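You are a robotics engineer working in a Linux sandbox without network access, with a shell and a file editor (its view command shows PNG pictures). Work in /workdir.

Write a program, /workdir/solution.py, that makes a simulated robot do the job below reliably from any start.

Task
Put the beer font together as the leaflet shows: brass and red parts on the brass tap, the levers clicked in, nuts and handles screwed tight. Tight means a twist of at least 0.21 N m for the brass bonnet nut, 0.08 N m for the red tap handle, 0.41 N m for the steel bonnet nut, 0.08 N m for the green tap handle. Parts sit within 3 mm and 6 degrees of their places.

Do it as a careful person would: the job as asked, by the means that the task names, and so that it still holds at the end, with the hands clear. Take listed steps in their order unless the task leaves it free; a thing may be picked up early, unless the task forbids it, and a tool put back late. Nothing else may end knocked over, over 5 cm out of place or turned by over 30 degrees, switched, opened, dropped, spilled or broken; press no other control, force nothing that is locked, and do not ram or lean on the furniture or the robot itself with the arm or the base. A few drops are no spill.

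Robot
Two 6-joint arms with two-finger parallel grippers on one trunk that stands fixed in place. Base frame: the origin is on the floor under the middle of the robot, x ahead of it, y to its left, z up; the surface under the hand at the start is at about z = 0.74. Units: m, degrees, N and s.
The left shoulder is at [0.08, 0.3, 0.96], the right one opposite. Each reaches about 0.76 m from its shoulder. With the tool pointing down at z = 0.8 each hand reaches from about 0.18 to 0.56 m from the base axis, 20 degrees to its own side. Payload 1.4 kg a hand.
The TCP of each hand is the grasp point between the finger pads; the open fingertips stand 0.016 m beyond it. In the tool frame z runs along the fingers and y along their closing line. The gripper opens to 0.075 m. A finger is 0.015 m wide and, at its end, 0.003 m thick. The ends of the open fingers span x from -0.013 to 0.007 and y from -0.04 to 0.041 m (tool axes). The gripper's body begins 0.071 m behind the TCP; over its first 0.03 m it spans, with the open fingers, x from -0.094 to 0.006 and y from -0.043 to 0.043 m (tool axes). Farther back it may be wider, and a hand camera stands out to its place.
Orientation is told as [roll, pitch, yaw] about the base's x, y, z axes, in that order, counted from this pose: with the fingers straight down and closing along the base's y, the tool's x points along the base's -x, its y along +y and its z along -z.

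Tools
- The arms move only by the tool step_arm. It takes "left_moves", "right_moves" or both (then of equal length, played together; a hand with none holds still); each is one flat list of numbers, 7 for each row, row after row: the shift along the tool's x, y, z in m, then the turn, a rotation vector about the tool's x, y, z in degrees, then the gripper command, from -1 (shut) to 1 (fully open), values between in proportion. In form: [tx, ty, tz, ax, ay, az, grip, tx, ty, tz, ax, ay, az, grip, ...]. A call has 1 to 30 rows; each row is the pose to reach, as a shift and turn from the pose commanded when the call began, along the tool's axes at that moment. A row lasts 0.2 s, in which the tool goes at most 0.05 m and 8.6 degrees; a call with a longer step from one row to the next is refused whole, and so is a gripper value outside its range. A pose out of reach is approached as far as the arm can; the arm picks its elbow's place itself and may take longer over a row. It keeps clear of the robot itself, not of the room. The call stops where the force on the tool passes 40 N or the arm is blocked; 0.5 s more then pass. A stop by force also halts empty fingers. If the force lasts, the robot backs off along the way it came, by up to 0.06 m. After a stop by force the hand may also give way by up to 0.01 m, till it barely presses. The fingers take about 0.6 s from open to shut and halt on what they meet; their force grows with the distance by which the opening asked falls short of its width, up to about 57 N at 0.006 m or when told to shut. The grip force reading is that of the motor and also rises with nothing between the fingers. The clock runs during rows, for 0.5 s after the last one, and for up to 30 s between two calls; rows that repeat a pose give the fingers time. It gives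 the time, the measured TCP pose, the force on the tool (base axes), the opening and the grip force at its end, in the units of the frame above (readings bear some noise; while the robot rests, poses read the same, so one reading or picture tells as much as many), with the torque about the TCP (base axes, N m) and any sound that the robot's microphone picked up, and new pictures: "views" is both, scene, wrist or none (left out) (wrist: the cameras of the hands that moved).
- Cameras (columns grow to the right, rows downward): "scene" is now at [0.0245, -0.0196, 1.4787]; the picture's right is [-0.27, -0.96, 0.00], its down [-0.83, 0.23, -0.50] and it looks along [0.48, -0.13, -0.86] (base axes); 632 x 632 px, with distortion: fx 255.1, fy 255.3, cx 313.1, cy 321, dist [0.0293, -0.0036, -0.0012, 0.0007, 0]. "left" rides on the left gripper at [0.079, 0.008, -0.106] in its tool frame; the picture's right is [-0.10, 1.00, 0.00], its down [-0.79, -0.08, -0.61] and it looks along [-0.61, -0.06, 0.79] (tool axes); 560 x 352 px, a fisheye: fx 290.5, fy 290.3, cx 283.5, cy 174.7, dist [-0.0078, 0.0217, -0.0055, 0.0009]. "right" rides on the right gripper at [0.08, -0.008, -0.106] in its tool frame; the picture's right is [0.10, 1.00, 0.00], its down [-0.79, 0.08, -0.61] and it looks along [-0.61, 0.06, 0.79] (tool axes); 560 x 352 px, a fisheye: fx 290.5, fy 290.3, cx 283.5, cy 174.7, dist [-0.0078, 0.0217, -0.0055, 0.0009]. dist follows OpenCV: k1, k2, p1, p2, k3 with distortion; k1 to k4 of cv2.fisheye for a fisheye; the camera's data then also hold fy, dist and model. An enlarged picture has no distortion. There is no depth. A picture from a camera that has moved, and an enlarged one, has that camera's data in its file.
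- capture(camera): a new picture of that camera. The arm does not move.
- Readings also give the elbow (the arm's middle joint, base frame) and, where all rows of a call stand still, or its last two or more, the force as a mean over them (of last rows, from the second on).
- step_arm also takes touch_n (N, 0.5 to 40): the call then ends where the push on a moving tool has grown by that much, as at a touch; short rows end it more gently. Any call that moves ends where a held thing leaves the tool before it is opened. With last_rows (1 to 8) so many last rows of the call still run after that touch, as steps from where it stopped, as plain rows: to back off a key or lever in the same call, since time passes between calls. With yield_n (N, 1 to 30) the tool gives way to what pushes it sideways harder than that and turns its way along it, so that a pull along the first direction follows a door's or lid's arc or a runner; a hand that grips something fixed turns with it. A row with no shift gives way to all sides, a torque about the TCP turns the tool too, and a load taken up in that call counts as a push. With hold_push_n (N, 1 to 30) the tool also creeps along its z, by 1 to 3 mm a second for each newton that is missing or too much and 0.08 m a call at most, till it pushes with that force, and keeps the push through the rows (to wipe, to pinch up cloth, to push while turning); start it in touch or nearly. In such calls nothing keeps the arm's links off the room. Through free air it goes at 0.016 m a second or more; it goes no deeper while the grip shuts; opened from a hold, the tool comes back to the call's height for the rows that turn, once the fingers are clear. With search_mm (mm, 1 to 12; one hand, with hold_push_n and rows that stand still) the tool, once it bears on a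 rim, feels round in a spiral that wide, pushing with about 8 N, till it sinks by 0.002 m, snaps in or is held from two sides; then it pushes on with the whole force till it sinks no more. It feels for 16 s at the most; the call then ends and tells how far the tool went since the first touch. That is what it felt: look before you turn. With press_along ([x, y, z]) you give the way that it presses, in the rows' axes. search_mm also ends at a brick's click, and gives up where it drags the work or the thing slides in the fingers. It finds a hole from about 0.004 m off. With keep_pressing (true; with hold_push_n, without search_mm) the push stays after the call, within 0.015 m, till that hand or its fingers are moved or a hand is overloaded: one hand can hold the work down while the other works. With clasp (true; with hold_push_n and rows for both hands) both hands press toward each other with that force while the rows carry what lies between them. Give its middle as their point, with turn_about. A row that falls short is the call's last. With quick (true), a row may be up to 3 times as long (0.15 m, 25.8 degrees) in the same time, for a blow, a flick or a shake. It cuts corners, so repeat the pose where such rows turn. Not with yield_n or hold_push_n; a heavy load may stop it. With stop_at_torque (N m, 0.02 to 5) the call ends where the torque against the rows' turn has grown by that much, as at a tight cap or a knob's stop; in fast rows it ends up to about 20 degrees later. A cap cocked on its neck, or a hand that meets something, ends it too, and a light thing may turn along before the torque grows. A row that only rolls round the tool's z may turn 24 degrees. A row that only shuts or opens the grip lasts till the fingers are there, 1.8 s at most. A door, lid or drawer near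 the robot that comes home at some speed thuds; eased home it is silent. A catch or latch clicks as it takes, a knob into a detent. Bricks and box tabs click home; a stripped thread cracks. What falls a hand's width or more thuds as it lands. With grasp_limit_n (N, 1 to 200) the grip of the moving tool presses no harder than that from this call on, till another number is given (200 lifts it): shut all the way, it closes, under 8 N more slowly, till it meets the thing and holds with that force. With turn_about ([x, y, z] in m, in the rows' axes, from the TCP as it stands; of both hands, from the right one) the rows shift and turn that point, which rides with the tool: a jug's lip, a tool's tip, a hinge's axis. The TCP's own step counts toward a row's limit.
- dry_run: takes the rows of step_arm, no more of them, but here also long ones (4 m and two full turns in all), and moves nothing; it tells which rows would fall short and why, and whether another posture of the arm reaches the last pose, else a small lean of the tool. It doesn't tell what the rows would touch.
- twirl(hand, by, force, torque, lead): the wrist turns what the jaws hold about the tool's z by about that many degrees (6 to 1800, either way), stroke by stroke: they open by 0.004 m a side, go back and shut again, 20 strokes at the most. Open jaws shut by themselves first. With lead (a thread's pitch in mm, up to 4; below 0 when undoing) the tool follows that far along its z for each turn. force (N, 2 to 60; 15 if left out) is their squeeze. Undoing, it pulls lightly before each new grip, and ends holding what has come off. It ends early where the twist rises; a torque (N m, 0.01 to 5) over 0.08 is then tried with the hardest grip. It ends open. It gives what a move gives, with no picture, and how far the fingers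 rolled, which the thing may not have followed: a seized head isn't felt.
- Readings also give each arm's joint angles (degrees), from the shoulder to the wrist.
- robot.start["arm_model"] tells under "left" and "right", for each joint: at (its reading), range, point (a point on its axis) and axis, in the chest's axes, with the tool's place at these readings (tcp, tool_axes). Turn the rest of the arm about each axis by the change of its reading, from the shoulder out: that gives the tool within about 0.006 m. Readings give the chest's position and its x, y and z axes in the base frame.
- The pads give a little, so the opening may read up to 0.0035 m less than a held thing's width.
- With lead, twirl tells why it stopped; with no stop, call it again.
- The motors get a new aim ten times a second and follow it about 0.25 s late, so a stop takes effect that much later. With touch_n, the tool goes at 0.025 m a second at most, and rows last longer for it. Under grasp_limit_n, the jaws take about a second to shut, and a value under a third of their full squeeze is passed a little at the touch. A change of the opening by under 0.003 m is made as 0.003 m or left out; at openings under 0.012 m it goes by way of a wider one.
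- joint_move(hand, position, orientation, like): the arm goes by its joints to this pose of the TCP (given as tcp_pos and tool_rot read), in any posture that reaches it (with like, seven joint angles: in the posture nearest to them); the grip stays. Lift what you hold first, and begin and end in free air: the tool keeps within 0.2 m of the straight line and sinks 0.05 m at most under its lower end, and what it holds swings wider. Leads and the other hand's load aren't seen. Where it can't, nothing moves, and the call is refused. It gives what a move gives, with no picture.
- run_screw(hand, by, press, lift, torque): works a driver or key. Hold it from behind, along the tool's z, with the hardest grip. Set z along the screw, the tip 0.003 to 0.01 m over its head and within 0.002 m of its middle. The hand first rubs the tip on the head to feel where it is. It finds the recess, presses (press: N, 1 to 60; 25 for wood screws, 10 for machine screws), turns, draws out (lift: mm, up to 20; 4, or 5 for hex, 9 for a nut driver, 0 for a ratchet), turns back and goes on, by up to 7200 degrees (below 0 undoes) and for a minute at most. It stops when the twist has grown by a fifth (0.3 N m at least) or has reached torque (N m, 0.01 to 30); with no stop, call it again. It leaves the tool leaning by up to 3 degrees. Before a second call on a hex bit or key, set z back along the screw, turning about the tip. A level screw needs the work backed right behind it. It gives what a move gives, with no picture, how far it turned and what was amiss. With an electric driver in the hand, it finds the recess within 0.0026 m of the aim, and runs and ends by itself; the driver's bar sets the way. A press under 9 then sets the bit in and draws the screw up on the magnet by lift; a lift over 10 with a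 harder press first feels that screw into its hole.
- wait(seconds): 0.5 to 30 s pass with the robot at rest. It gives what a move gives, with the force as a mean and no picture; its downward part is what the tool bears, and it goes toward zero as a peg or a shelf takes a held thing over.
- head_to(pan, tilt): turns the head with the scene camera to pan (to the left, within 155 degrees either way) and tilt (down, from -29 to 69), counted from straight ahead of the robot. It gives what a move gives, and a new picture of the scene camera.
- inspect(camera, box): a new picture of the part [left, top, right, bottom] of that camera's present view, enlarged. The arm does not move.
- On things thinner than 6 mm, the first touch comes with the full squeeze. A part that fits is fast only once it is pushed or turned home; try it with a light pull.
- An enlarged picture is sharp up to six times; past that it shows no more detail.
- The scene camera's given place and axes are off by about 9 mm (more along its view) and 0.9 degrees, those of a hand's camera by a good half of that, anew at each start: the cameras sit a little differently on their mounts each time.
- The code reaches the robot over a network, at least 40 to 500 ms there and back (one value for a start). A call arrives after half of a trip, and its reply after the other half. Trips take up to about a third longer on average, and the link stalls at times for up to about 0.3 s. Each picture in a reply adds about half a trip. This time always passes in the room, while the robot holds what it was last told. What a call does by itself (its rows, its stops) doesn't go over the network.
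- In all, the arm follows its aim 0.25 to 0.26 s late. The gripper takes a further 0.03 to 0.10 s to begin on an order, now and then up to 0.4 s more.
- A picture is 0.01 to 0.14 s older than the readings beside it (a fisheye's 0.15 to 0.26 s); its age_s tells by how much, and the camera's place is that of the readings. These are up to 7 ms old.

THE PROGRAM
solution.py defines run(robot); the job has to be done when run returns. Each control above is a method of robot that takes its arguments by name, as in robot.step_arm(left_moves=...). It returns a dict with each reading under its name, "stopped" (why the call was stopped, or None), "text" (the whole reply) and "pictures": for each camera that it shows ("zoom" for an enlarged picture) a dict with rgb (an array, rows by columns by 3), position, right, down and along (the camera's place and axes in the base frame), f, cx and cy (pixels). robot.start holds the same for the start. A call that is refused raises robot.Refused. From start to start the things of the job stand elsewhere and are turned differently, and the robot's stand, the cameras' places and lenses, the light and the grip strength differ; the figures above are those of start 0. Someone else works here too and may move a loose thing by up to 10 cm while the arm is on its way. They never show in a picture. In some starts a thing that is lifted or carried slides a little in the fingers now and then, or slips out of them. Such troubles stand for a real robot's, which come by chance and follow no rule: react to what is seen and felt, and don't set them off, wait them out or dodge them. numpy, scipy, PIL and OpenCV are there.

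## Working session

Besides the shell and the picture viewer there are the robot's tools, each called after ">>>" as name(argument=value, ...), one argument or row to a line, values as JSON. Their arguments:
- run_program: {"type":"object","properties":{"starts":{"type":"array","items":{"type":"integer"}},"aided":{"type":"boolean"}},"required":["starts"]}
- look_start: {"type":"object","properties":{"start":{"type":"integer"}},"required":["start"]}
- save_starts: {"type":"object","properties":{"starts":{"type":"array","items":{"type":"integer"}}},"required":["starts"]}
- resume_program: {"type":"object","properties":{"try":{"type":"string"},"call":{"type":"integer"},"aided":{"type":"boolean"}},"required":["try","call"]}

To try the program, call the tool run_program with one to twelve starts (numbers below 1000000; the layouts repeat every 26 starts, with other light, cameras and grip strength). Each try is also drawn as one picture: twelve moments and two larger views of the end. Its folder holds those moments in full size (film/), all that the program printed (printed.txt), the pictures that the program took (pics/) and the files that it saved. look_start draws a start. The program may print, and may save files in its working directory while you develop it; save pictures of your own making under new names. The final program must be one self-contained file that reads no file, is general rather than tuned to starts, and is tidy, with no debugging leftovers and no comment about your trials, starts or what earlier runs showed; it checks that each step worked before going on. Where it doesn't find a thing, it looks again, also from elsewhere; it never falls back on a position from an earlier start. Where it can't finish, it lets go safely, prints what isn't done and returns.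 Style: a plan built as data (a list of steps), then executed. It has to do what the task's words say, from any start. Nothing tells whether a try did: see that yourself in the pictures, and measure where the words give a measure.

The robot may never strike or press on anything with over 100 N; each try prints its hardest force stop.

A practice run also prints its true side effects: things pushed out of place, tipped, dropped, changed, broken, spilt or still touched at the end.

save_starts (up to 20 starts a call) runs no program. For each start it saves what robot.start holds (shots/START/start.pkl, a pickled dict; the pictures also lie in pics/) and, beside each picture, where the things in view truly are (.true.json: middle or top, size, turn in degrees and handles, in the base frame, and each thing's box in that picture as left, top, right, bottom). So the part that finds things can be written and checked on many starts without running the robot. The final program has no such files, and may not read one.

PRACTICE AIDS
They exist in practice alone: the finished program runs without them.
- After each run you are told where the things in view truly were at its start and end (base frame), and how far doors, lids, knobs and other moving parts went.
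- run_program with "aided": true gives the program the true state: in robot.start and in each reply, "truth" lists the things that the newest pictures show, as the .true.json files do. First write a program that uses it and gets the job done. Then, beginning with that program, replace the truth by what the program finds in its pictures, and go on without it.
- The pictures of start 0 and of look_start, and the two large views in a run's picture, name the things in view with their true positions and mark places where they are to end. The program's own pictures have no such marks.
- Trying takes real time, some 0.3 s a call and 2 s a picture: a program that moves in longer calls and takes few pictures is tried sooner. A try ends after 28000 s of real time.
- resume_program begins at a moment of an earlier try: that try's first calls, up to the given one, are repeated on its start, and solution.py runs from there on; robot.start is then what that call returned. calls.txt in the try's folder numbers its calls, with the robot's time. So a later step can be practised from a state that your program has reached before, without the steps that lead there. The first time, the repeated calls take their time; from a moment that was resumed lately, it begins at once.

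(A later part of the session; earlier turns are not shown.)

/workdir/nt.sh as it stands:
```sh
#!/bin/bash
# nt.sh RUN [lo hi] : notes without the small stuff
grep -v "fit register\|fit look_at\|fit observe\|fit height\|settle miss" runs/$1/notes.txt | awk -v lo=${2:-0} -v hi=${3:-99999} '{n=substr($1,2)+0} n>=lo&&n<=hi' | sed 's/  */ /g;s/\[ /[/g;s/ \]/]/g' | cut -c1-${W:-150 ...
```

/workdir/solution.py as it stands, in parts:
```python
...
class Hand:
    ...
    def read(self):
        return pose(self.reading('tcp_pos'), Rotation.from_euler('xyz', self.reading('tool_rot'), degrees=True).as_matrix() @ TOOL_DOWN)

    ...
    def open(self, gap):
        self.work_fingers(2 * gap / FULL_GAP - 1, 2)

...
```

>>> run_program(
  starts=[112,114,115,116,120,123],
  aided=true,
)

```text
start 112: the program ran to its end; ended at 1766 s after 851 calls; force stops 0; side effects: none; picture: runs/049_start112/film.png
truly, at the start (base frame, m): white bearing ring middle [0.387, 0.17, 0.767], turned 90.0 degrees; brass collar middle [0.353, 0.021, 0.745], turned -7.0 degrees; red beer badge middle [0.468, 0.225, 0.797], turned -99.0 degrees; white bearing ring middle [0.388, -0.38, 0.767], turned 91.0 degrees; steel collar middle [0.529, -0.508, 0.745], turned -93.0 degrees; green beer badge middle [0.517, -0.438, 0.797], turned -98.0 degrees; brass tap lever middle [0.435, 0.323, 0.746], turned 26.0 degrees; brass bonnet nut middle [0.576, 0.162, 0.749], turned -115.0 degrees; red tap handle middle [0.331, 0.277, 0.752], turned 168.0 degrees; steel tap lever middle [0.417, -0.25, 0.746], turned -143.0 degrees; steel bonnet nut middle [0.355, -0.247, 0.749], turned 1.0 degrees; green tap handle middle [0.372, -0.145, 0.752], turned 105.0 degrees; steel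 parts holder middle [0.388, -0.385, 0.757], turned -89.0 degrees; red badge holder middle [0.472, 0.254, 0.755], turned -99.0 degrees; brass parts holder middle [0.387, 0.165, 0.757], turned -90.0 degrees; green badge holder middle [0.521, -0.408, 0.755], turned -98.0 degrees
truly, at the end (base frame, m): brass collar middle [0.528, -0.028, 0.991], turned 64.0 degrees; red beer badge middle [0.612, -0.028, 1.017], turned -90.0 degrees; steel collar middle [0.528, -0.152, 0.991], turned -104.0 degrees; green beer badge middle [0.612, -0.152, 1.017], turned -90.0 degrees; brass tap lever middle [0.528, -0.028, 0.985], turned 101.0 degrees; brass bonnet nut middle [0.528, -0.028, 0.977], turned -95.0 degrees; red tap handle middle [0.528, -0.028, 1.044], turned -24.0 degrees; steel bonnet nut middle [0.528, -0.152, 0.977], turned 54.0 degrees; green tap handle middle [0.528, -0.152, 1.044], turned -93.0 degrees; folded teal t-shirt middle [0.257, 0.601, 0.79], turned -90.0 degrees; folded teal t-shirt middle [0.256, 0.596, 0.77], turned -89.0 degrees; folded teal t-shirt middle [0.261, 0.602, 0.75], turned -91.0 degrees; brush strip middle [0.344, -0.712, 0.826], turned -90.0 degrees; brush strip middle [0.344, -0.764, 0.826], turned -90.0 degrees; steel parts holder middle [0.388, -0.385, 0.757], turned -89.0 degrees; brush strip middle [0.344, -0.816, 0.826], turned -90.0 degrees
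[351] PRINT The brass nut stood a twist of 0.44 N m.
[506] PRINT The red handle stood a twist of 0.34 N m.
[703] PRINT The steel nut stood a twist of 0.70 N m.
[848] PRINT The green handle stood a twist of 0.46 N m.
[851] PRINT The beer font is put together.

start 114: the program ran to its end; ended at 2237 s after 1081 calls; force stops 0; side effects: none; picture: runs/049_start114/film.png
truly, at the start (base frame, m): white bearing ring middle [0.33, 0.15, 0.767], turned 102.0 degrees; brass collar middle [0.527, 0.225, 0.745], turned -102.0 degrees; red beer badge middle [0.418, 0.175, 0.797], turned -97.0 degrees; white bearing ring middle [0.343, -0.396, 0.767], turned 92.0 degrees; steel collar middle [0.27, -0.224, 0.745], turned -49.0 degrees; green beer badge middle [0.441, -0.475, 0.797], turned -75.0 degrees; brass tap lever middle [0.463, 0.014, 0.746], turned -135.0 degrees; brass bonnet nut middle [0.592, 0.045, 0.749], turned 129.0 degrees; red tap handle middle [0.354, -0.012, 0.752], turned 169.0 degrees; steel tap lever middle [0.516, -0.524, 0.746], turned -14.0 degrees; steel bonnet nut middle [0.514, -0.314, 0.749], turned 78.0 degrees; green tap handle middle [0.356, -0.286, 0.76], turned 148.0 degrees; red badge holder middle [0.422, 0.204, 0.755], turned -97.0 degrees; steel parts holder middle [0.343, -0.401, 0.757], turned -88.0 degrees; green badge holder middle [0.433, -0.446, 0.755], turned -75.0 degrees; brass parts holder middle [0.331, 0.145, 0.757], turned -78.0 degrees
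truly, at the end (base frame, m): white bearing ring middle [0.478, -0.078, 0.978], turned 110.0 degrees; brass collar middle [0.478, -0.078, 0.991], turned -55.0 degrees; red beer badge middle [0.562, -0.078, 1.017], turned -90.0 degrees; steel collar middle [0.478, -0.202, 0.991], turned -62.0 degrees; green beer badge middle [0.562, -0.202, 1.017], turned -91.0 degrees; brass tap lever middle [0.478, -0.078, 0.985], turned -157.0 degrees; brass bonnet nut middle [0.478, -0.078, 0.977], turned 95.0 degrees; red tap handle middle [0.478, -0.078, 1.044], turned 126.0 degrees; steel tap lever middle [0.478, -0.202, 0.985], turned 179.0 degrees; steel bonnet nut middle [0.478, -0.202, 0.977], turned 52.0 degrees; green tap handle middle [0.478, -0.202, 1.044], turned -144.0 degrees; folded teal t-shirt middle [0.207, 0.551, 0.79], turned -90.0 degrees; folded teal t-shirt middle [0.206, 0.546, 0.77], turned -89.0 degrees; folded teal t-shirt middle [0.211, 0.552, 0.75], turned -91.0 degrees; brush strip middle [0.294, -0.762, 0.826], turned -90.0 degrees; steel parts holder middle [0.343, -0.401, 0.757], turned -88.0 degrees
[369] PRINT The brass nut stood a twist of 0.42 N m.
[422] PRINT fit the red handle: the arm did not get there: stopped in row 6 (left hand): the held thing left t
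[424] PRINT fit the red handle: it slipped from the fingers
[562] PRINT The red handle stood a twist of 0.29 N m.
[579] PRINT fit the steel lever: the arm did not get there: stopped in row 28 (right hand): the held thing lef
[581] PRINT fit the steel lever: it slipped from the fingers
[627] PRINT fit the steel lever: the arm did not get there: stopped in row 30 (right hand): the held thing lef
[629] PRINT fit the steel lever: it slipped from the fingers
[902] PRINT The steel nut stood a twist of 0.60 N m.
[1078] PRINT The green handle stood a twist of 0.49 N m.
[1081] PRINT The beer font is put together.

start 115: the program ran to its end; ended at 2228 s after 1034 calls; force stops 0; side effects: none; picture: runs/049_start115/film.png
truly, at the start (base frame, m): white bearing ring middle [0.404, 0.231, 0.767], turned 86.0 degrees; brass collar middle [0.542, 0.295, 0.745], turned 116.0 degrees; red beer badge middle [0.581, 0.13, 0.797], turned -57.0 degrees; white bearing ring middle [0.378, -0.328, 0.767], turned 91.0 degrees; steel collar middle [0.395, -0.17, 0.745], turned 138.0 degrees; green beer badge middle [0.461, -0.368, 0.797], turned -92.0 degrees; brass tap lever middle [0.329, 0.09, 0.746], turned -137.0 degrees; brass bonnet nut middle [0.373, -0.129, 0.749], turned -44.0 degrees; red tap handle middle [0.649, 0.114, 0.752], turned -72.0 degrees; steel tap lever middle [0.345, -0.034, 0.746], turned 125.0 degrees; steel bonnet nut middle [0.452, -0.489, 0.749], turned 88.0 degrees; green tap handle middle [0.592, -0.465, 0.752], turned 0.0 degrees; steel parts holder middle [0.378, -0.333, 0.757], turned -89.0 degrees; green badge holder middle [0.462, -0.338, 0.755], turned -92.0 degrees; brass parts holder middle [0.404, 0.226, 0.757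], turned -94.0 degrees; red badge holder middle [0.565, 0.156, 0.755], turned -57.0 degrees
truly, at the end (base frame, m): white bearing ring middle [0.528, -0.028, 0.978], turned 85.0 degrees; brass collar middle [0.528, -0.028, 0.991], turned 165.0 degrees; red beer badge middle [0.612, -0.028, 1.017], turned -90.0 degrees; white bearing ring middle [0.528, -0.152, 0.978], turned -172.0 degrees; steel collar middle [0.528, -0.152, 0.991], turned -24.0 degrees; green beer badge middle [0.612, -0.152, 1.017], turned -90.0 degrees; brass tap lever middle [0.528, -0.028, 0.985], turned 162.0 degrees; brass bonnet nut middle [0.528, -0.028, 0.977], turned 7.0 degrees; red tap handle middle [0.528, -0.028, 1.044], turned 151.0 degrees; steel tap lever middle [0.528, -0.152, 0.985], turned 123.0 degrees; steel bonnet nut middle [0.528, -0.152, 0.977], turned 134.0 degrees; green tap handle middle [0.528, -0.152, 1.044], turned -180.0 degrees; folded teal t-shirt middle [0.257, 0.601, 0.79], turned -90.0 degrees; folded teal t-shirt middle [0.256, 0.596, 0.77], turned -89.0 degrees; folded teal t-shirt middle [0.261, 0.602, 0.75], turned -91.0 degrees; brush strip middle [0.344, -0.712, 0.826], turned -90.0 degrees
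[369] PRINT The brass nut stood a twist of 0.46 N m.
[535] PRINT The red handle stood a twist of 0.32 N m.
[776] PRINT The steel nut stood a twist of 0.69 N m.
[791] PRINT fit the steel collar: the arm did not get there: stopped in row 17 (right hand): the held thing le
[793] PRINT fit the steel collar: it slipped from the fingers
[1031] PRINT The green handle stood a twist of 0.31 N m.
[1034] PRINT The beer font is put together.

start 116: the program ran to its end; ended at 1673 s after 885 calls; force stops 0; side effects: none; picture: runs/049_start116/film.png
truly, at the start (base frame, m): white bearing ring middle [0.378, 0.284, 0.767], turned 84.0 degrees; brass collar middle [0.546, 0.341, 0.745], turned 54.0 degrees; red beer badge middle [0.585, 0.158, 0.797], turned -99.0 degrees; white bearing ring middle [0.398, -0.344, 0.767], turned 96.0 degrees; steel collar middle [0.58, -0.2, 0.745], turned -147.0 degrees; green beer badge middle [0.497, -0.344, 0.797], turned -82.0 degrees; brass tap lever middle [0.433, 0.282, 0.746], turned 53.0 degrees; brass bonnet nut middle [0.356, -0.092, 0.749], turned 90.0 degrees; red tap handle middle [0.52, 0.143, 0.752], turned 0.0 degrees; steel tap lever middle [0.571, -0.442, 0.746], turned 166.0 degrees; steel bonnet nut middle [0.569, -0.305, 0.749], turned -59.0 degrees; green tap handle middle [0.326, -0.187, 0.752], turned 150.0 degrees; brass parts holder middle [0.377, 0.279, 0.757], turned -96.0 degrees; steel parts holder middle [0.399, -0.349, 0.757], turned -84.0 degrees; green badge holder middle [0.493, -0.315, 0.755], turned -82.0 degrees; red badge holder middle [0.59, 0.188, 0.755], turned -99.0 degrees
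truly, at the end (base frame, m): white bearing ring middle [0.528, 0.022, 0.978], turned 133.0 degrees; brass collar middle [0.528, 0.023, 0.991], turned 105.0 degrees; red beer badge middle [0.612, 0.022, 1.017], turned -90.0 degrees; white bearing ring middle [0.528, -0.102, 0.978], turned -147.0 degrees; steel collar middle [0.528, -0.102, 0.991], turned -168.0 degrees; green beer badge middle [0.612, -0.102, 1.017], turned -91.0 degrees; brass tap lever middle [0.528, 0.022, 0.985], turned 105.0 degrees; brass bonnet nut middle [0.528, 0.022, 0.977], turned 161.0 degrees; red tap handle middle [0.528, 0.022, 1.044], turned 97.0 degrees; steel tap lever middle [0.528, -0.102, 0.985], turned -175.0 degrees; steel bonnet nut middle [0.528, -0.102, 0.977], turned -52.0 degrees; green tap handle middle [0.528, -0.102, 1.044], turned 175.0 degrees; brush strip middle [0.344, -0.662, 0.826], turned -90.0 degrees; folded teal t-shirt middle [0.257, 0.651, 0.79], turned -90.0 degrees; folded teal t-shirt middle [0.256, 0.646, 0.77], turned -89.0 degrees; brush strip middle [0.344, -0.714, 0.826], turned -90.0 degrees
[333] PRINT The brass nut stood a twist of 0.46 N m.
[483] PRINT The red handle stood a twist of 0.28 N m.
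[722] PRINT The steel nut stood a twist of 0.65 N m.
[881] PRINT The green handle stood a twist of 0.46 N m.
[885] PRINT The beer font is put together.

start 120: the program ran to its end; ended at 1816 s after 896 calls; force stops 0; side effects: none; picture: runs/049_start120/film.png
truly, at the start (base frame, m): white bearing ring middle [0.39, 0.185, 0.767], turned 90.0 degrees; brass collar middle [0.577, 0.128, 0.745], turned 144.0 degrees; red beer badge middle [0.488, 0.196, 0.797], turned -107.0 degrees; white bearing ring middle [0.453, -0.342, 0.767], turned 90.0 degrees; steel collar middle [0.337, -0.402, 0.745], turned 8.0 degrees; green beer badge middle [0.547, -0.468, 0.797], turned -106.0 degrees; brass tap lever middle [0.329, 0.231, 0.746], turned -132.0 degrees; brass bonnet nut middle [0.383, -0.003, 0.749], turned -142.0 degrees; red tap handle middle [0.5, 0.317, 0.761], turned 121.0 degrees; steel tap lever middle [0.52, -0.517, 0.754], turned -116.0 degrees; steel bonnet nut middle [0.551, -0.259, 0.749], turned -122.0 degrees; green tap handle middle [0.376, -0.317, 0.752], turned -138.0 degrees; steel parts holder middle [0.453, -0.347, 0.757], turned -90.0 degrees; brass parts holder middle [0.39, 0.18, 0.757], turned -90.0 degrees; red badge holder middle [0.497, 0.225, 0.755], turned -107.0 degrees; green badge holder middle [0.555, -0.439, 0.755], turned -106.0 degrees
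truly, at the end (base frame, m): white bearing ring middle [0.528, -0.028, 0.978], turned 107.0 degrees; brass collar middle [0.528, -0.028, 0.991], turned -167.0 degrees; red beer badge middle [0.612, -0.028, 1.017], turned -91.0 degrees; steel collar middle [0.527, -0.152, 0.991], turned 98.0 degrees; green beer badge middle [0.612, -0.152, 1.017], turned -91.0 degrees; brass tap lever middle [0.528, -0.028, 0.985], turned 107.0 degrees; brass bonnet nut middle [0.528, -0.028, 0.977], turned -94.0 degrees; red tap handle middle [0.528, -0.028, 1.044], turned 98.0 degrees; steel bonnet nut middle [0.528, -0.152, 0.977], turned -132.0 degrees; green tap handle middle [0.528, -0.152, 1.044], turned 98.0 degrees; folded teal t-shirt middle [0.257, 0.601, 0.79], turned -90.0 degrees; folded teal t-shirt middle [0.256, 0.596, 0.77], turned -89.0 degrees; folded teal t-shirt middle [0.261, 0.602, 0.75], turned -91.0 degrees; brush strip middle [0.344, -0.712, 0.826], turned -90.0 degrees; brush strip middle [0.344, -0.764, 0.826], turned -90.0 degrees; grey pot ring middle [0.175, -0.8, 0.757], turned 90.0 degrees
[337] PRINT The brass nut stood a twist of 0.51 N m.
[511] PRINT The red handle stood a twist of 0.43 N m.
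[720] PRINT The steel nut stood a twist of 0.76 N m.
[893] PRINT The green handle stood a twist of 0.31 N m.
[896] PRINT The beer font is put together.

start 123: the program ran to its end; ended at 1962 s after 977 calls; force stops 0; side effects: none; picture: runs/049_start123/film.png
truly, at the start (base frame, m): white bearing ring middle [0.366, 0.21, 0.767], turned 80.0 degrees; brass collar middle [0.55, 0.224, 0.745], turned 111.0 degrees; red beer badge middle [0.459, 0.192, 0.797], turned -91.0 degrees; white bearing ring middle [0.382, -0.38, 0.767], turned 81.0 degrees; steel collar middle [0.57, -0.337, 0.745], turned -134.0 degrees; green beer badge middle [0.527, -0.487, 0.797], turned -67.0 degrees; brass tap lever middle [0.64, 0.053, 0.749], turned 60.0 degrees; brass bonnet nut middle [0.655, 0.095, 0.749], turned -41.0 degrees; red tap handle middle [0.357, 0.003, 0.752], turned 18.0 degrees; steel tap lever middle [0.404, -0.199, 0.746], turned -180.0 degrees; steel bonnet nut middle [0.343, -0.256, 0.749], turned -22.0 degrees; green tap handle middle [0.332, -0.215, 0.751], turned 92.0 degrees; steel parts holder middle [0.382, -0.385, 0.757], turned -99.0 degrees; red badge holder middle [0.46, 0.222, 0.755], turned -91.0 degrees; brass parts holder middle [0.365, 0.205, 0.757], turned -100.0 degrees; green badge holder middle [0.515, -0.459, 0.755], turned -67.0 degrees
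truly, at the end (base frame, m): white bearing ring middle [0.528, -0.028, 0.978], turned 99.0 degrees; brass collar middle [0.528, -0.028, 0.991], turned 170.0 degrees; red beer badge middle [0.612, -0.028, 1.017], turned -90.0 degrees; steel collar middle [0.528, -0.152, 0.991], turned -114.0 degrees; green beer badge middle [0.612, -0.152, 1.017], turned -91.0 degrees; brass bonnet nut middle [0.528, -0.028, 0.977], turned -80.0 degrees; red tap handle middle [0.528, -0.028, 1.044], turned -147.0 degrees; steel bonnet nut middle [0.528, -0.152, 0.977], turned -114.0 degrees; green tap handle middle [0.528, -0.152, 1.044], turned -142.0 degrees; folded teal t-shirt middle [0.257, 0.601, 0.79], turned -90.0 degrees; folded teal t-shirt middle [0.256, 0.596, 0.77], turned -89.0 degrees; folded teal t-shirt middle [0.261, 0.602, 0.75], turned -91.0 degrees; brush strip middle [0.344, -0.712, 0.826], turned -90.0 degrees; brush strip middle [0.344, -0.764, 0.826], turned -90.0 degrees; brush strip middle [0.344, -0.816, 0.826], turned -90.0 degrees; steel parts holder middle [0.382, -0.385, 0.757], turned -99.0 degrees
[393] PRINT The brass nut stood a twist of 0.44 N m.
[553] PRINT The red handle stood a twist of 0.40 N m.
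[816] PRINT The steel nut stood a twist of 0.52 N m.
[974] PRINT The green handle stood a twist of 0.41 N m.
[977] PRINT The beer font is put together.
```

```bash
cd /workdir; cat turns.py; python3 turns.py 049_start123 049_start114 049_start116 049_start112 049_start115 049_start120; W=130 ./nt.sh 049_start123 750 816 | grep -v "on tap" | cut -c1-100 | tail -75
```

```text
import sys,re
for run in sys.argv[1:]:
    step=None;Y={};out=[];tw={}
    for l in open(f'runs/{run}/notes.txt'):
        m=re.search(r'STEP \d+ (\w+) the (.*) clock',l)
        if m: step=m.groups()
        m=re.search(r'on tap (\S+) .*true \[(.*)\] yaw (\S+) tilt (\S+)',l)
        if m: Y[step]=(float(m[3]),m[4],m[1],m[2])
        m=re.search(r'  tighten (\S+)',l)
        if m: tw.setdefault(step,[]).append(m[1])
    for (a,p),v in Y.items():
        if a=='screw': out.append('%s %+.0f (%s)'%(p,(Y['fit',p][0]-v[0]+180)%360-180,'/'.join(tw[a,p])))
        elif v[1] not in '01' or 'badge' in p: out.append('%s tilt %s'%(p,v[1]))
    print(run,'; '.join(out))
049_start123 red badge tilt 0; green badge tilt 0; brass nut +19 (0.44); red handle -1 (0.40); steel nut +22 (0.50/0.52/0.52); green handle -1 (0.41)
049_start114 red badge tilt 0; green badge tilt 0; brass nut +19 (0.42); red handle -1 (0.29); steel nut +22 (0.54/0.60/0.53); green handle -1 (0.49)
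049_start116 red badge tilt 0; green badge tilt 0; brass nut +19 (0.46); red handle +0 (0.28); steel nut +23 (0.61/0.65/0.62); green handle +0 (0.46)
049_start112 red badge tilt 0; green badge tilt 0; brass nut +19 (0.44); red handle +0 (0.34); steel nut +19 (0.70); green handle +0 (0.46)
049_start115 red badge tilt 0; green badge tilt 0; brass nut +20 (0.46); red handle +0 (0.32); steel nut +24 (0.69/0.58/0.63); green handle +1 (0.31)
049_start120 red badge tilt 0; green badge tilt 0; brass nut +22 (0.51); red handle +0 (0.43); steel nut +20 (0.76); green handle -2 (0.31)
[752] squeeze 70 gap 30.4 F [-2. 1. 0.6] head 75 lean 62 side 0
[753] turn head 73 lean 62 side 0 F [3.4 0.8 0.2] Mz 0.13 miss [-1.1 -0.5 1.6] 
[754] turn head 70 lean 63 side 0 F [1.8 -1.6 1.4] Mz 0.12 miss [-1.2 0.1 1.2] 
[755] turn head 67 lean 63 side 0 F [1.6 -0.6 0.9] Mz 0.19 miss [-1.2 0. 1.1] 
[756] turn head 64 lean 63 side -0 F [0.4 -1.2 1.7] Mz 0.21 miss [-1.2 0.2 0.9] 
[757] turn head 62 lean 62 side -0 F [2.2 -0.9 0.5] Mz 0.30 miss [-1.1 0.3 0.9] 
[758] turn head 59 lean 62 side -1 F [3.2 -0.9 -0.1] Mz 0.32 miss [-1.1 0.4 0.8] 
[759] turn head 56 lean 63 side -1 F [1.8 -1.6 0.9] Mz 0.43 miss [-1. 0.5 0.7] 
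[760] turn head 53 lean 63 side -1 F [2.7 -1.1 0.2] Mz 0.53 miss [-0.6 0.7 0.7] 
[761] turn head 50 lean 62 side -1 F [2.8 -1.3 0.9] Mz 0.44 miss [-1. 0.3 0.5] 
[762] turn head 47 lean 62 side -1 F [1.3 -2.4 2.5] Mz 0.39 miss [-1.5 -0.4 0.4] 
[763] turn head 44 lean 62 side -1 F [0.1 -3.5 2.9] Mz 0.44 miss [-1.3 -0.2 0.1] 
[764] turn head 41 lean 62 side -1 F [2.1 -1. 2.8] Mz 0.46 miss [-0.8 0. 0.1] 
[765] turn head 38 lean 62 side -1 F [1.5 -0.5 0.1] Mz 0.33 miss [-0.4 0.3 0.] 
[766] turn head 35 lean 62 side -1 F [3.2 0.2 0.2] Mz 0.39 miss [0. -0.3 0.4] 
[767] tighten 0.50 [('et nut', -109.0)]
[769] squeeze 30 gap 31.4 F [-2.2 0.6 0.2] head 75 lean 62 side -0
[770] !! step_arm stopped in row 2 (right hand): the torque grew by the amount asked; the commanded 
[771] turn head 74 lean 62 side -0 F [-0.8 0. 1.6] Mz -0.01 miss [3.2 -11.7 0.2] stopped in row 2 (r
[774] squeeze 70 gap 31.0 F [-0.1 -0.2 0.6] head 75 lean 62 side -0
[775] turn head 73 lean 63 side -0 F [2.4 -1.3 -0.5] Mz 0.26 miss [-1.1 0.1 1.1] 
[776] turn head 70 lean 63 side -1 F [4.6 -0.8 -0.2] Mz 0.42 miss [-1.4 -0.1 1.2] 
[777] turn head 67 lean 63 side -0 F [1.4 -0.6 1.1] Mz 0.28 miss [-0.8 0. 0.5] 
[778] turn head 65 lean 63 side -0 F [2. -0.1 0.8] Mz 0.24 miss [-0.4 0.2 0.5] 
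[779] turn head 61 lean 63 side -1 F [3.8 0. 1.6] Mz 0.29 miss [0.3 -0.4 0.5] 
[780] turn head 58 lean 63 side -1 F [4.5 0.2 0.8] Mz 0.24 miss [0.6 0.1 0.5] 
[781] turn head 56 lean 62 side -1 F [3.4 1. -0.3] Mz 0.23 miss [0.1 0.3 0.6] 
[782] turn head 53 lean 63 side -1 F [2.2 -0.8 0.3] Mz 0.37 miss [-0. 0.4 0.4] 
[783] turn head 51 lean 62 side -1 F [0.8 -1.8 -0.6] Mz 0.51 miss [-0.2 0.4 0.4] 
[784] turn head 47 lean 62 side -1 F [2.2 -0.4 0.5] Mz 0.51 miss [-0.9 -0.3 0.4] 
[785] turn head 44 lean 62 side -1 F [-1. -2.4 1.8] Mz 0.50 miss [-1.4 -0.2 0.1] 
[786] turn head 41 lean 62 side -1 F [0.7 -1. 2.] Mz 0.41 miss [-1.1 -0. 0.1] 
[787] turn head 38 lean 62 side -1 F [1. -0.6 0.2] Mz 0.40 miss [-0.6 -0. 0.4] 
[788] turn head 35 lean 62 side -1 F [4.6 -0.3 0.] Mz 0.54 miss [-0.3 0.1 0.6] 
[789] tighten 0.52 [('et nut', -112.0)]
[791] squeeze 30 gap 31.2 F [-0.5 -0.9 0.2] head 75 lean 62 side -0
[792] !! step_arm stopped in row 2 (right hand): the torque grew by the amount asked; the commanded 
[793] turn head 75 lean 62 side -0 F [0.2 -0.6 0.2] Mz 0.07 miss [3.3 -11. 1.4] stopped in row 2 (ri
[796] squeeze 70 gap 30.9 F [1. -0.7 2.] head 75 lean 62 side -0
[797] turn head 73 lean 63 side -1 F [0.7 -1.2 0.1] Mz 0.25 miss [-1.1 -0. 1.] 
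[798] turn head 70 lean 62 side -1 F [2.8 0.1 -0.1] Mz 0.28 miss [-1.1 -0.1 1.2] 
[799] turn head 67 lean 62 side -1 F [2. 0.2 0.1] Mz 0.32 miss [-1.1 0.5 1.1] 
[800] turn head 64 lean 63 side -1 F [3.8 -0.1 -0.6] Mz 0.30 miss [-0.9 0.2 0.8] 
[801] turn head 61 lean 63 side -1 F [3.9 -1.2 0.5] Mz 0.30 miss [-0.3 -0.1 0.7] 
[802] turn head 58 lean 63 side -1 F [1.1 0. 0.2] Mz 0.25 miss [0.5 -0.2 0.6] 
[803] turn head 55 lean 63 side -1 F [3.4 -0.2 -0.1] Mz 0.31 miss [1.1 0.2 0.6] 
[804] turn head 53 lean 62 side -1 F [3. -0.7 0.] Mz 0.36 miss [0.2 1. 0.4] 
[805] turn head 50 lean 62 side -1 F [3.8 -0.7 0.1] Mz 0.47 miss [-0.3 0.8 0.5] 
[806] turn head 47 lean 62 side -1 F [0.7 -1.9 2.2] Mz 0.48 miss [-0.5 0.3 0.4] 
[807] turn head 44 lean 62 side -1 F [-1.3 -3.7 2.3] Mz 0.53 miss [-0.8 -0. 0.2] 
[808] turn head 41 lean 62 side -1 F [1.8 -1.8 0.8] Mz 0.47 miss [-0.5 0.2 0.1] 
[809] turn head 38 lean 62 side -1 F [3.2 -0.6 1.] Mz 0.43 miss [-0.2 0.5 0.3] 
[810] turn head 35 lean 62 side -1 F [2.5 -0.7 0.2] Mz 0.53 miss [-0.8 -0.2 -0.] 
[811] tighten 0.52 [('et nut', -114.0)]
[813] spotter head -50 lean 51 side -0
[816] PRINT The steel nut stood a twist of 0.52 N m.
[816] STEP 14 fit the steel collar clock 1582.4 cpu 162
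[816] way steel collar right tap m 1.13 w 20 at [580.4 -330. 745.] take head -20 lean 40 side 0 leav
```

>>> run_program(
  starts=[108,109,110,111,113,117],
  aided=true,
)

```text
start 108: the program ran to its end; ended at 1977 s after 990 calls; force stops 0; side effects: none; picture: runs/050_start108/film.png
truly, at the start (base frame, m): white bearing ring middle [0.332, 0.292, 0.767], turned 94.0 degrees; brass collar middle [0.319, 0.408, 0.745], turned -15.0 degrees; red beer badge middle [0.432, 0.254, 0.797], turned -108.0 degrees; white bearing ring middle [0.364, -0.231, 0.767], turned 94.0 degrees; steel collar middle [0.533, -0.268, 0.745], turned -128.0 degrees; green beer badge middle [0.446, -0.258, 0.797], turned -87.0 degrees; brass tap lever middle [0.369, 0.119, 0.749], turned 158.0 degrees; brass bonnet nut middle [0.525, 0.306, 0.749], turned 77.0 degrees; red tap handle middle [0.302, 0.145, 0.752], turned 86.0 degrees; steel tap lever middle [0.326, -0.223, 0.755], turned 149.0 degrees; steel bonnet nut middle [0.302, -0.088, 0.749], turned -1.0 degrees; green tap handle middle [0.286, 0.006, 0.752], turned 143.0 degrees; red badge holder middle [0.442, 0.283, 0.755], turned -108.0 degrees; brass parts holder middle [0.333, 0.287, 0.757], turned -86.0 degrees; steel parts holder middle [0.365, -0.236, 0.757], turned -86.0 degrees; green badge holder middle [0.445, -0.228, 0.755], turned -87.0 degrees
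truly, at the end (base frame, m): white bearing ring middle [0.478, 0.072, 0.978], turned 152.0 degrees; brass collar middle [0.478, 0.072, 0.991], turned 14.0 degrees; red beer badge middle [0.562, 0.072, 1.017], turned -90.0 degrees; white bearing ring middle [0.478, -0.053, 0.978], turned 171.0 degrees; steel collar middle [0.478, -0.052, 0.991], turned -97.0 degrees; green beer badge middle [0.562, -0.052, 1.017], turned -90.0 degrees; brass bonnet nut middle [0.478, 0.072, 0.977], turned 138.0 degrees; red tap handle middle [0.478, 0.072, 1.044], turned 136.0 degrees; steel tap lever middle [0.478, -0.052, 0.985], turned 114.0 degrees; steel bonnet nut middle [0.478, -0.052, 0.977], turned -101.0 degrees; green tap handle middle [0.478, -0.052, 1.044], turned -103.0 degrees; brush strip middle [0.294, -0.612, 0.826], turned -90.0 degrees; brush strip middle [0.294, -0.664, 0.826], turned -90.0 degrees; brush strip middle [0.294, -0.716, 0.826], turned -90.0 degrees; folded teal t-shirt middle [0.207, 0.701, 0.79], turned -90.0 degrees; folded teal t-shirt middle [0.206, 0.696, 0.77], turned -89.0 degrees
[286] PRINT fit the brass nut: the arm did not get there: stopped in row 6 (left hand): the held thing left th
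[288] PRINT fit the brass nut: it slipped from the fingers
[435] PRINT The brass nut stood a twist of 0.43 N m.
[599] PRINT The red handle stood a twist of 0.27 N m.
[814] PRINT The steel nut stood a twist of 0.70 N m.
[987] PRINT The green handle stood a twist of 0.34 N m.
[990] PRINT The beer font is put together.

start 109: the program ran to its end; ended at 1909 s after 970 calls; force stops 0; side effects: none; picture: runs/050_start109/film.png
truly, at the start (base frame, m): white bearing ring middle [0.41, 0.139, 0.767], turned 87.0 degrees; brass collar middle [0.522, 0.079, 0.745], turned -65.0 degrees; red beer badge middle [0.633, 0.131, 0.797], turned -55.0 degrees; white bearing ring middle [0.399, -0.421, 0.767], turned 91.0 degrees; steel collar middle [0.485, -0.497, 0.745], turned -80.0 degrees; green beer badge middle [0.574, -0.533, 0.797], turned -111.0 degrees; brass tap lever middle [0.363, -0.046, 0.745], turned 113.0 degrees; brass bonnet nut middle [0.446, -0.153, 0.749], turned -88.0 degrees; red tap handle middle [0.631, -0.001, 0.756], turned 21.0 degrees; steel tap lever middle [0.378, -0.32, 0.746], turned 178.0 degrees; steel bonnet nut middle [0.39, -0.114, 0.749], turned -136.0 degrees; green tap handle middle [0.458, -0.087, 0.765], turned 120.0 degrees; steel parts holder middle [0.4, -0.426, 0.757], turned -89.0 degrees; brass parts holder middle [0.41, 0.134, 0.757], turned -93.0 degrees; folded teal t-shirt middle [0.307, 0.551, 0.79], turned -90.0 degrees; folded teal t-shirt middle [0.306, 0.546, 0.77], turned -89.0 degrees
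truly, at the end (base frame, m): white bearing ring middle [0.578, -0.078, 0.978], turned 117.0 degrees; brass collar middle [0.578, -0.078, 0.991], turned -75.0 degrees; red beer badge middle [0.662, -0.078, 1.017], turned -91.0 degrees; white bearing ring middle [0.578, -0.202, 0.978], turned -160.0 degrees; steel collar middle [0.578, -0.202, 0.991], turned 40.0 degrees; green beer badge middle [0.662, -0.202, 1.017], turned -91.0 degrees; brass bonnet nut middle [0.578, -0.078, 0.977], turned -129.0 degrees; red tap handle middle [0.578, -0.078, 1.044], turned 119.0 degrees; steel tap lever middle [0.578, -0.202, 0.985], turned -177.0 degrees; steel bonnet nut middle [0.578, -0.202, 0.977], turned -165.0 degrees; green tap handle middle [0.578, -0.202, 1.044], turned -176.0 degrees; folded teal t-shirt middle [0.307, 0.551, 0.79], turned -90.0 degrees; folded teal t-shirt middle [0.306, 0.546, 0.77], turned -89.0 degrees; folded teal t-shirt middle [0.311, 0.552, 0.75], turned -91.0 degrees; brush strip middle [0.394, -0.762, 0.826], turned -90.0 degrees; steel parts holder middle [0.399, -0.426, 0.757], turned -89.0 degrees
[390] PRINT The brass nut stood a twist of 0.42 N m.
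[543] PRINT The red handle stood a twist of 0.28 N m.
[770] PRINT The steel nut stood a twist of 0.73 N m.
[968] PRINT The green handle stood a twist of 0.46 N m.
[970] PRINT The beer font is put together.

start 110: the program ran to its end; ended at 1845 s after 934 calls; force stops 0; side effects: none; picture: runs/050_start110/film.png
truly, at the start (base frame, m): white bearing ring middle [0.49, 0.285, 0.767], turned 90.0 degrees; brass collar middle [0.489, 0.381, 0.745], turned 172.0 degrees; red beer badge middle [0.667, 0.287, 0.797], turned -97.0 degrees; white bearing ring middle [0.486, -0.293, 0.767], turned 78.0 degrees; steel collar middle [0.437, -0.172, 0.745], turned -134.0 degrees; green beer badge middle [0.592, -0.339, 0.797], turned -80.0 degrees; brass tap lever middle [0.423, 0.396, 0.746], turned 142.0 degrees; brass bonnet nut middle [0.477, 0.064, 0.749], turned -93.0 degrees; red tap handle middle [0.426, 0.231, 0.752], turned 151.0 degrees; steel tap lever middle [0.488, -0.348, 0.762], turned -135.0 degrees; steel bonnet nut middle [0.556, -0.437, 0.749], turned -179.0 degrees; green tap handle middle [0.605, -0.185, 0.752], turned -134.0 degrees; steel parts holder middle [0.485, -0.298, 0.757], turned -102.0 degrees; brass parts holder middle [0.49, 0.28, 0.757], turned -90.0 degrees; green badge holder middle [0.587, -0.309, 0.755], turned -80.0 degrees; red badge holder middle [0.671, 0.316, 0.755], turned -97.0 degrees
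truly, at the end (base frame, m): white bearing ring middle [0.628, 0.072, 0.978], turned 157.0 degrees; brass collar middle [0.628, 0.072, 0.991], turned -137.0 degrees; red beer badge middle [0.712, 0.072, 1.017], turned -90.0 degrees; white bearing ring middle [0.628, -0.052, 0.978], turned 151.0 degrees; steel collar middle [0.628, -0.052, 0.991], turned -58.0 degrees; green beer badge middle [0.712, -0.052, 1.017], turned -90.0 degrees; brass bonnet nut middle [0.628, 0.072, 0.977], turned -107.0 degrees; red tap handle middle [0.628, 0.072, 1.044], turned -153.0 degrees; steel tap lever middle [0.628, -0.052, 0.985], turned -153.0 degrees; steel bonnet nut middle [0.628, -0.052, 0.977], turned -97.0 degrees; green tap handle middle [0.628, -0.052, 1.044], turned -169.0 degrees; brush strip middle [0.444, -0.612, 0.826], turned -90.0 degrees; folded teal t-shirt middle [0.357, 0.701, 0.79], turned -90.0 degrees; grey pot ring middle [0.275, -0.7, 0.757], turned 90.0 degrees; folded teal t-shirt middle [0.356, 0.696, 0.77], turned -89.0 degrees; brush strip middle [0.444, -0.664, 0.826], turned -90.0 degrees
[361] PRINT The brass nut stood a twist of 0.45 N m.
[535] PRINT The red handle stood a twist of 0.28 N m.
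[772] PRINT The steel nut stood a twist of 0.83 N m.
[932] PRINT The green handle stood a twist of 0.30 N m.
[934] PRINT The beer font is put together.

start 111: the program ran to its end; ended at 2313 s after 1033 calls; force stops 0; side effects: none; picture: runs/050_start111/film.png
truly, at the start (base frame, m): white bearing ring middle [0.422, 0.198, 0.767], turned 93.0 degrees; brass collar middle [0.635, 0.204, 0.745], turned 107.0 degrees; red beer badge middle [0.53, 0.178, 0.797], turned -95.0 degrees; white bearing ring middle [0.431, -0.314, 0.767], turned 106.0 degrees; steel collar middle [0.589, -0.285, 0.745], turned 131.0 degrees; green beer badge middle [0.614, -0.48, 0.797], turned -87.0 degrees; brass tap lever middle [0.433, 0.077, 0.746], turned 123.0 degrees; brass bonnet nut middle [0.399, -0.105, 0.749], turned 16.0 degrees; red tap handle middle [0.56, 0.386, 0.752], turned 87.0 degrees; steel tap lever middle [0.492, -0.455, 0.746], turned 19.0 degrees; steel bonnet nut middle [0.512, 0.09, 0.749], turned 108.0 degrees; green tap handle middle [0.452, -0.135, 0.764], turned -36.0 degrees; steel parts holder middle [0.433, -0.319, 0.757], turned -74.0 degrees; brass parts holder middle [0.422, 0.193, 0.757], turned -87.0 degrees; red badge holder middle [0.533, 0.208, 0.755], turned -95.0 degrees; green badge holder middle [0.613, -0.45, 0.755], turned -87.0 degrees
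truly, at the end (base frame, m): brass collar middle [0.578, -0.028, 0.991], turned 18.0 degrees; red beer badge middle [0.662, -0.028, 1.017], turned -90.0 degrees; steel collar middle [0.578, -0.152, 0.991], turned 93.0 degrees; green beer badge middle [0.662, -0.152, 1.017], turned -90.0 degrees; brass bonnet nut middle [0.578, -0.028, 0.977], turned 67.0 degrees; red tap handle middle [0.578, -0.028, 1.044], turned -118.0 degrees; steel tap lever middle [0.578, -0.152, 0.985], turned 174.0 degrees; steel bonnet nut middle [0.578, -0.152, 0.977], turned 86.0 degrees; green tap handle middle [0.578, -0.152, 1.044], turned -25.0 degrees; folded teal t-shirt middle [0.307, 0.601, 0.79], turned -90.0 degrees; folded teal t-shirt middle [0.306, 0.596, 0.77], turned -89.0 degrees; folded teal t-shirt middle [0.311, 0.602, 0.75], turned -91.0 degrees; brush strip middle [0.394, -0.712, 0.826], turned -90.0 degrees; brush strip middle [0.394, -0.764, 0.826], turned -90.0 degrees; grey pot ring middle [0.225, -0.8, 0.757], turned 90.0 degrees; brush strip middle [0.394, -0.816, 0.826], turned -90.0 degrees
[408] PRINT The brass nut stood a twist of 0.45 N m.
[420] PRINT fit the brass collar: the arm did not get there: stopped in row 7 (left hand): the held thing left
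[422] PRINT fit the brass collar: it slipped from the fingers
[649] PRINT The red handle stood a twist of 0.30 N m.
[857] PRINT The steel nut stood a twist of 0.78 N m.
[1031] PRINT The green handle stood a twist of 0.40 N m.
[1033] PRINT The beer font is put together.

start 113: the program ran to its end; ended at 1782 s after 927 calls; force stops 0; side effects: none; picture: runs/050_start113/film.png
truly, at the start (base frame, m): white bearing ring middle [0.389, 0.395, 0.767], turned 83.0 degrees; brass collar middle [0.462, 0.47, 0.745], turned 14.0 degrees; red beer badge middle [0.504, 0.308, 0.797], turned -86.0 degrees; white bearing ring middle [0.376, -0.176, 0.767], turned 87.0 degrees; steel collar middle [0.28, -0.244, 0.745], turned 58.0 degrees; green beer badge middle [0.495, -0.245, 0.797], turned -71.0 degrees; brass tap lever middle [0.351, 0.079, 0.746], turned 156.0 degrees; brass bonnet nut middle [0.445, 0.233, 0.749], turned -172.0 degrees; red tap handle middle [0.386, 0.206, 0.752], turned 75.0 degrees; steel tap lever middle [0.377, -0.328, 0.746], turned 177.0 degrees; steel bonnet nut middle [0.329, -0.062, 0.749], turned 172.0 degrees; green tap handle middle [0.309, 0.05, 0.752], turned -79.0 degrees; brass parts holder middle [0.389, 0.39, 0.757], turned -97.0 degrees; red badge holder middle [0.502, 0.338, 0.755], turned -86.0 degrees; green badge holder middle [0.485, -0.217, 0.755], turned -71.0 degrees; steel parts holder middle [0.376, -0.181, 0.757], turned -93.0 degrees
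truly, at the end (base frame, m): white bearing ring middle [0.478, 0.122, 0.978], turned 143.0 degrees; brass collar middle [0.478, 0.122, 0.991], turned 64.0 degrees; red beer badge middle [0.562, 0.122, 1.017], turned -90.0 degrees; white bearing ring middle [0.478, -0.002, 0.978], turned 155.0 degrees; steel collar middle [0.478, -0.002, 0.991], turned 127.0 degrees; green beer badge middle [0.562, -0.002, 1.017], turned -90.0 degrees; brass tap lever middle [0.478, 0.122, 0.985], turned 165.0 degrees; brass bonnet nut middle [0.478, 0.122, 0.977], turned -88.0 degrees; red tap handle middle [0.478, 0.122, 1.044], turned 164.0 degrees; steel tap lever middle [0.478, -0.002, 0.985], turned 178.0 degrees; steel bonnet nut middle [0.478, -0.002, 0.977], turned -155.0 degrees; green tap handle middle [0.478, -0.002, 1.044], turned -169.0 degrees; brush strip middle [0.294, -0.562, 0.826], turned -90.0 degrees; brush strip middle [0.294, -0.614, 0.826], turned -90.0 degrees; brush strip middle [0.294, -0.666, 0.826], turned -90.0 degrees; brush strip middle [0.294, -0.718, 0.826], turned -90.0 degrees
[361] PRINT The brass nut stood a twist of 0.45 N m.
[528] PRINT The red handle stood a twist of 0.48 N m.
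[760] PRINT The steel nut stood a twist of 0.77 N m.
[924] PRINT The green handle stood a twist of 0.40 N m.
[927] PRINT The beer font is put together.

start 117: the program ran to its end; ended at 1964 s after 894 calls; force stops 0; side effects: none; picture: runs/050_start117/film.png
truly, at the start (base frame, m): white bearing ring middle [0.363, 0.243, 0.767], turned 96.0 degrees; brass collar middle [0.523, 0.213, 0.745], turned -52.0 degrees; red beer badge middle [0.438, 0.213, 0.797], turned -93.0 degrees; white bearing ring middle [0.322, -0.337, 0.767], turned 89.0 degrees; steel collar middle [0.296, -0.456, 0.745], turned -180.0 degrees; green beer badge middle [0.496, -0.381, 0.797], turned -102.0 degrees; brass tap lever middle [0.325, 0.33, 0.746], turned 135.0 degrees; brass bonnet nut middle [0.32, 0.025, 0.749], turned -153.0 degrees; red tap handle middle [0.487, 0.268, 0.762], turned 48.0 degrees; steel tap lever middle [0.455, -0.537, 0.746], turned -61.0 degrees; steel bonnet nut middle [0.338, -0.047, 0.749], turned 0.0 degrees; green tap handle middle [0.354, -0.163, 0.752], turned -137.0 degrees; brass parts holder middle [0.364, 0.238, 0.757], turned -84.0 degrees; red badge holder middle [0.439, 0.243, 0.755], turned -93.0 degrees; steel parts holder middle [0.322, -0.342, 0.757], turned -91.0 degrees; green badge holder middle [0.503, -0.351, 0.755], turned -102.0 degrees
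truly, at the end (base frame, m): white bearing ring middle [0.478, -0.028, 0.978], turned 75.0 degrees; brass collar middle [0.478, -0.028, 0.991], turned -23.0 degrees; red beer badge middle [0.562, -0.028, 1.017], turned -90.0 degrees; steel collar middle [0.478, -0.152, 0.991], turned -50.0 degrees; green beer badge middle [0.562, -0.152, 1.017], turned -91.0 degrees; brass tap lever middle [0.478, -0.028, 0.985], turned 35.0 degrees; brass bonnet nut middle [0.478, -0.028, 0.977], turned 149.0 degrees; red tap handle middle [0.478, -0.028, 1.044], turned 99.0 degrees; steel tap lever middle [0.478, -0.152, 0.985], turned 139.0 degrees; steel bonnet nut middle [0.478, -0.152, 0.977], turned 28.0 degrees; green tap handle middle [0.478, -0.152, 1.044], turned 171.0 degrees; folded teal t-shirt middle [0.207, 0.601, 0.79], turned -90.0 degrees; folded teal t-shirt middle [0.206, 0.596, 0.77], turned -89.0 degrees; brush strip middle [0.294, -0.712, 0.826], turned -90.0 degrees; folded teal t-shirt middle [0.211, 0.602, 0.75], turned -91.0 degrees; brush strip middle [0.294, -0.764, 0.826], turned -90.0 degrees
[341] PRINT The brass nut stood a twist of 0.43 N m.
[514] PRINT The red handle stood a twist of 0.39 N m.
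[738] PRINT The steel nut stood a twist of 0.59 N m.
[891] PRINT The green handle stood a twist of 0.32 N m.
[894] PRINT The beer font is put together.
```

```bash
cd /workdir; python3 turns.py $(ls runs | grep 050_) | sed 's/red badge tilt 0; green badge tilt 0; //'; for r in runs/049_* runs/050_*; do echo -n "${r:5} ontap: "; grep -h "on tap" $r/notes.txt | awk '{print $7}' | sort -n | head -3 | tr '\n' ' '; echo -n " reg: "; grep -h "fit register" $r/notes.txt | awk '{print $4}' | sort -n | head -3 | tr '\n' ' '; echo -n " cal: "; grep -h "calibration rms" $r/notes.txt | awk '{print $4,$5}'; done
```

```text
050_start108 brass nut +19 (0.43); red handle +0 (0.27); steel nut +22 (0.68/0.70); green handle +0 (0.34)
050_start109 brass nut +21 (0.42); red handle +0 (0.28); steel nut +19 (0.56/0.73); green handle +0 (0.46)
050_start110 brass nut +19 (0.45); red handle +0 (0.28); steel nut +19 (0.83); green handle +0 (0.30)
050_start111 brass nut +17 (0.45); red handle +0 (0.30); steel nut +21 (0.78); green handle +1 (0.40)
050_start113 brass nut +15 (0.45); red handle +0 (0.48); steel nut +16 (0.46/0.77); green handle +1 (0.40)
050_start117 brass nut +18 (0.43); red handle +0 (0.39); steel nut +23 (0.53/0.53/0.59); green handle +0 (0.32)
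049_start112 ontap: 0.46 0.47 0.50  reg: 0.33 0.35 0.35  cal: 0.29 18
049_start114 ontap: 0.06 0.13 0.40  reg: 0.35 0.36 0.36  cal: 0.30 18
049_start115 ontap: 0.10 0.45 0.50  reg: 0.30 0.31 0.32  cal: 0.30 18
049_start116 ontap: 0.43 0.47 0.49  reg: 0.28 0.29 0.30  cal: 0.29 18
049_start120 ontap: 0.47 0.49 0.49  reg: 0.36 0.37 0.37  cal: 0.27 18
049_start123 ontap: 0.43 0.47 0.49  reg: 0.35 0.36 0.38  cal: 0.27 18
050_start108 ontap: 0.04 0.44 0.48  reg: 0.29 0.32 0.33  cal: 0.29 18
050_start109 ontap: 0.43 0.49 0.49  reg: 0.36 0.36 0.37  cal: 0.31 18
050_start110 ontap: 0.49 0.51 0.53  reg: 0.32 0.32 0.33  cal: 0.31 18
050_start111 ontap: 0.11 0.41 0.46  reg: 0.32 0.33 0.34  cal: 0.28 18
050_start113 ontap: 0.46 0.49 0.51  reg: 0.36 0.36 0.36  cal: 0.29 18
050_start117 ontap: 0.45 0.45 0.47  reg: 0.31 0.32 0.32  cal: 0.70 18
```

```bash
cd /workdir; rm -rf src_bak10; cp -r src src_bak10; python3 wrap.py solution.py; cp solution.py final_v2.py; python3 -c "import ast;ast.parse(open('solution.py').read())"; awk 'length>120' solution.py | wc -l; sed -n 1,60p solution.py
```

```text
2409 lines; 0 too long
0
"""Assemble a two-tap beer font with two arms.

The robot maps the bench with its head camera, calibrates both arms against that map, and then works
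through PLAN. Lengths are in metres and angles in radians unless a name says otherwise. A pose is a
4 x 4 matrix in the base frame.
"""
import contextlib
import itertools
from dataclasses import dataclass

import cv2
import numpy as np
from scipy import ndimage
from scipy.optimize import least_squares
from scipy.spatial import ConvexHull
from scipy.spatial.distance import cdist
from scipy.spatial.transform import Rotation

MM = 0.001
DEG = np.pi / 180
TABLE = 0.74
UP = np.array([0.0, 0.0, 1.0])
TOOL_DOWN = np.diag([-1.0, 1.0, -1.0])
FULL_GAP = 0.075


class Trouble(Exception):
    """A step did not work out."""


# ---------------------------------------------------------------------------------------------- geometry

def unit(v):
    v = np.asarray(v, float)
    return v / np.maximum(np.linalg.norm(v, axis=-1, keepdims=True), 1e-12)


def rotation(vector):
    return Rotation.from_rotvec(np.array(vector, float)).as_matrix()


def rotation_vector(matrix):
    return Rotation.from_matrix(matrix).as_rotvec()


def about(axis, angle):
    """Rotation matrices about the coordinate axis 0, 1 or 2, for any array of angles."""
    angle = np.asarray(angle, float)
    i, j = (axis + 1) % 3, (axis + 2) % 3
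    out = np.zeros(angle.shape + (3, 3))
    out[..., axis, axis] = 1
    out[..., i, i] = out[..., j, j] = np.cos(angle)
    out[..., j, i] = np.sin(angle)
    out[..., i, j] = -np.sin(angle)
    return out


def pose(position=(0, 0, 0), axes=np.eye(3)):
    position, axes = np.asarray(position, float), np.asarray(axes, float)
    out = np.zeros(np.broadcast_shapes(position.shape[:-1], axes.shape[:-2]) + (4, 4))
```

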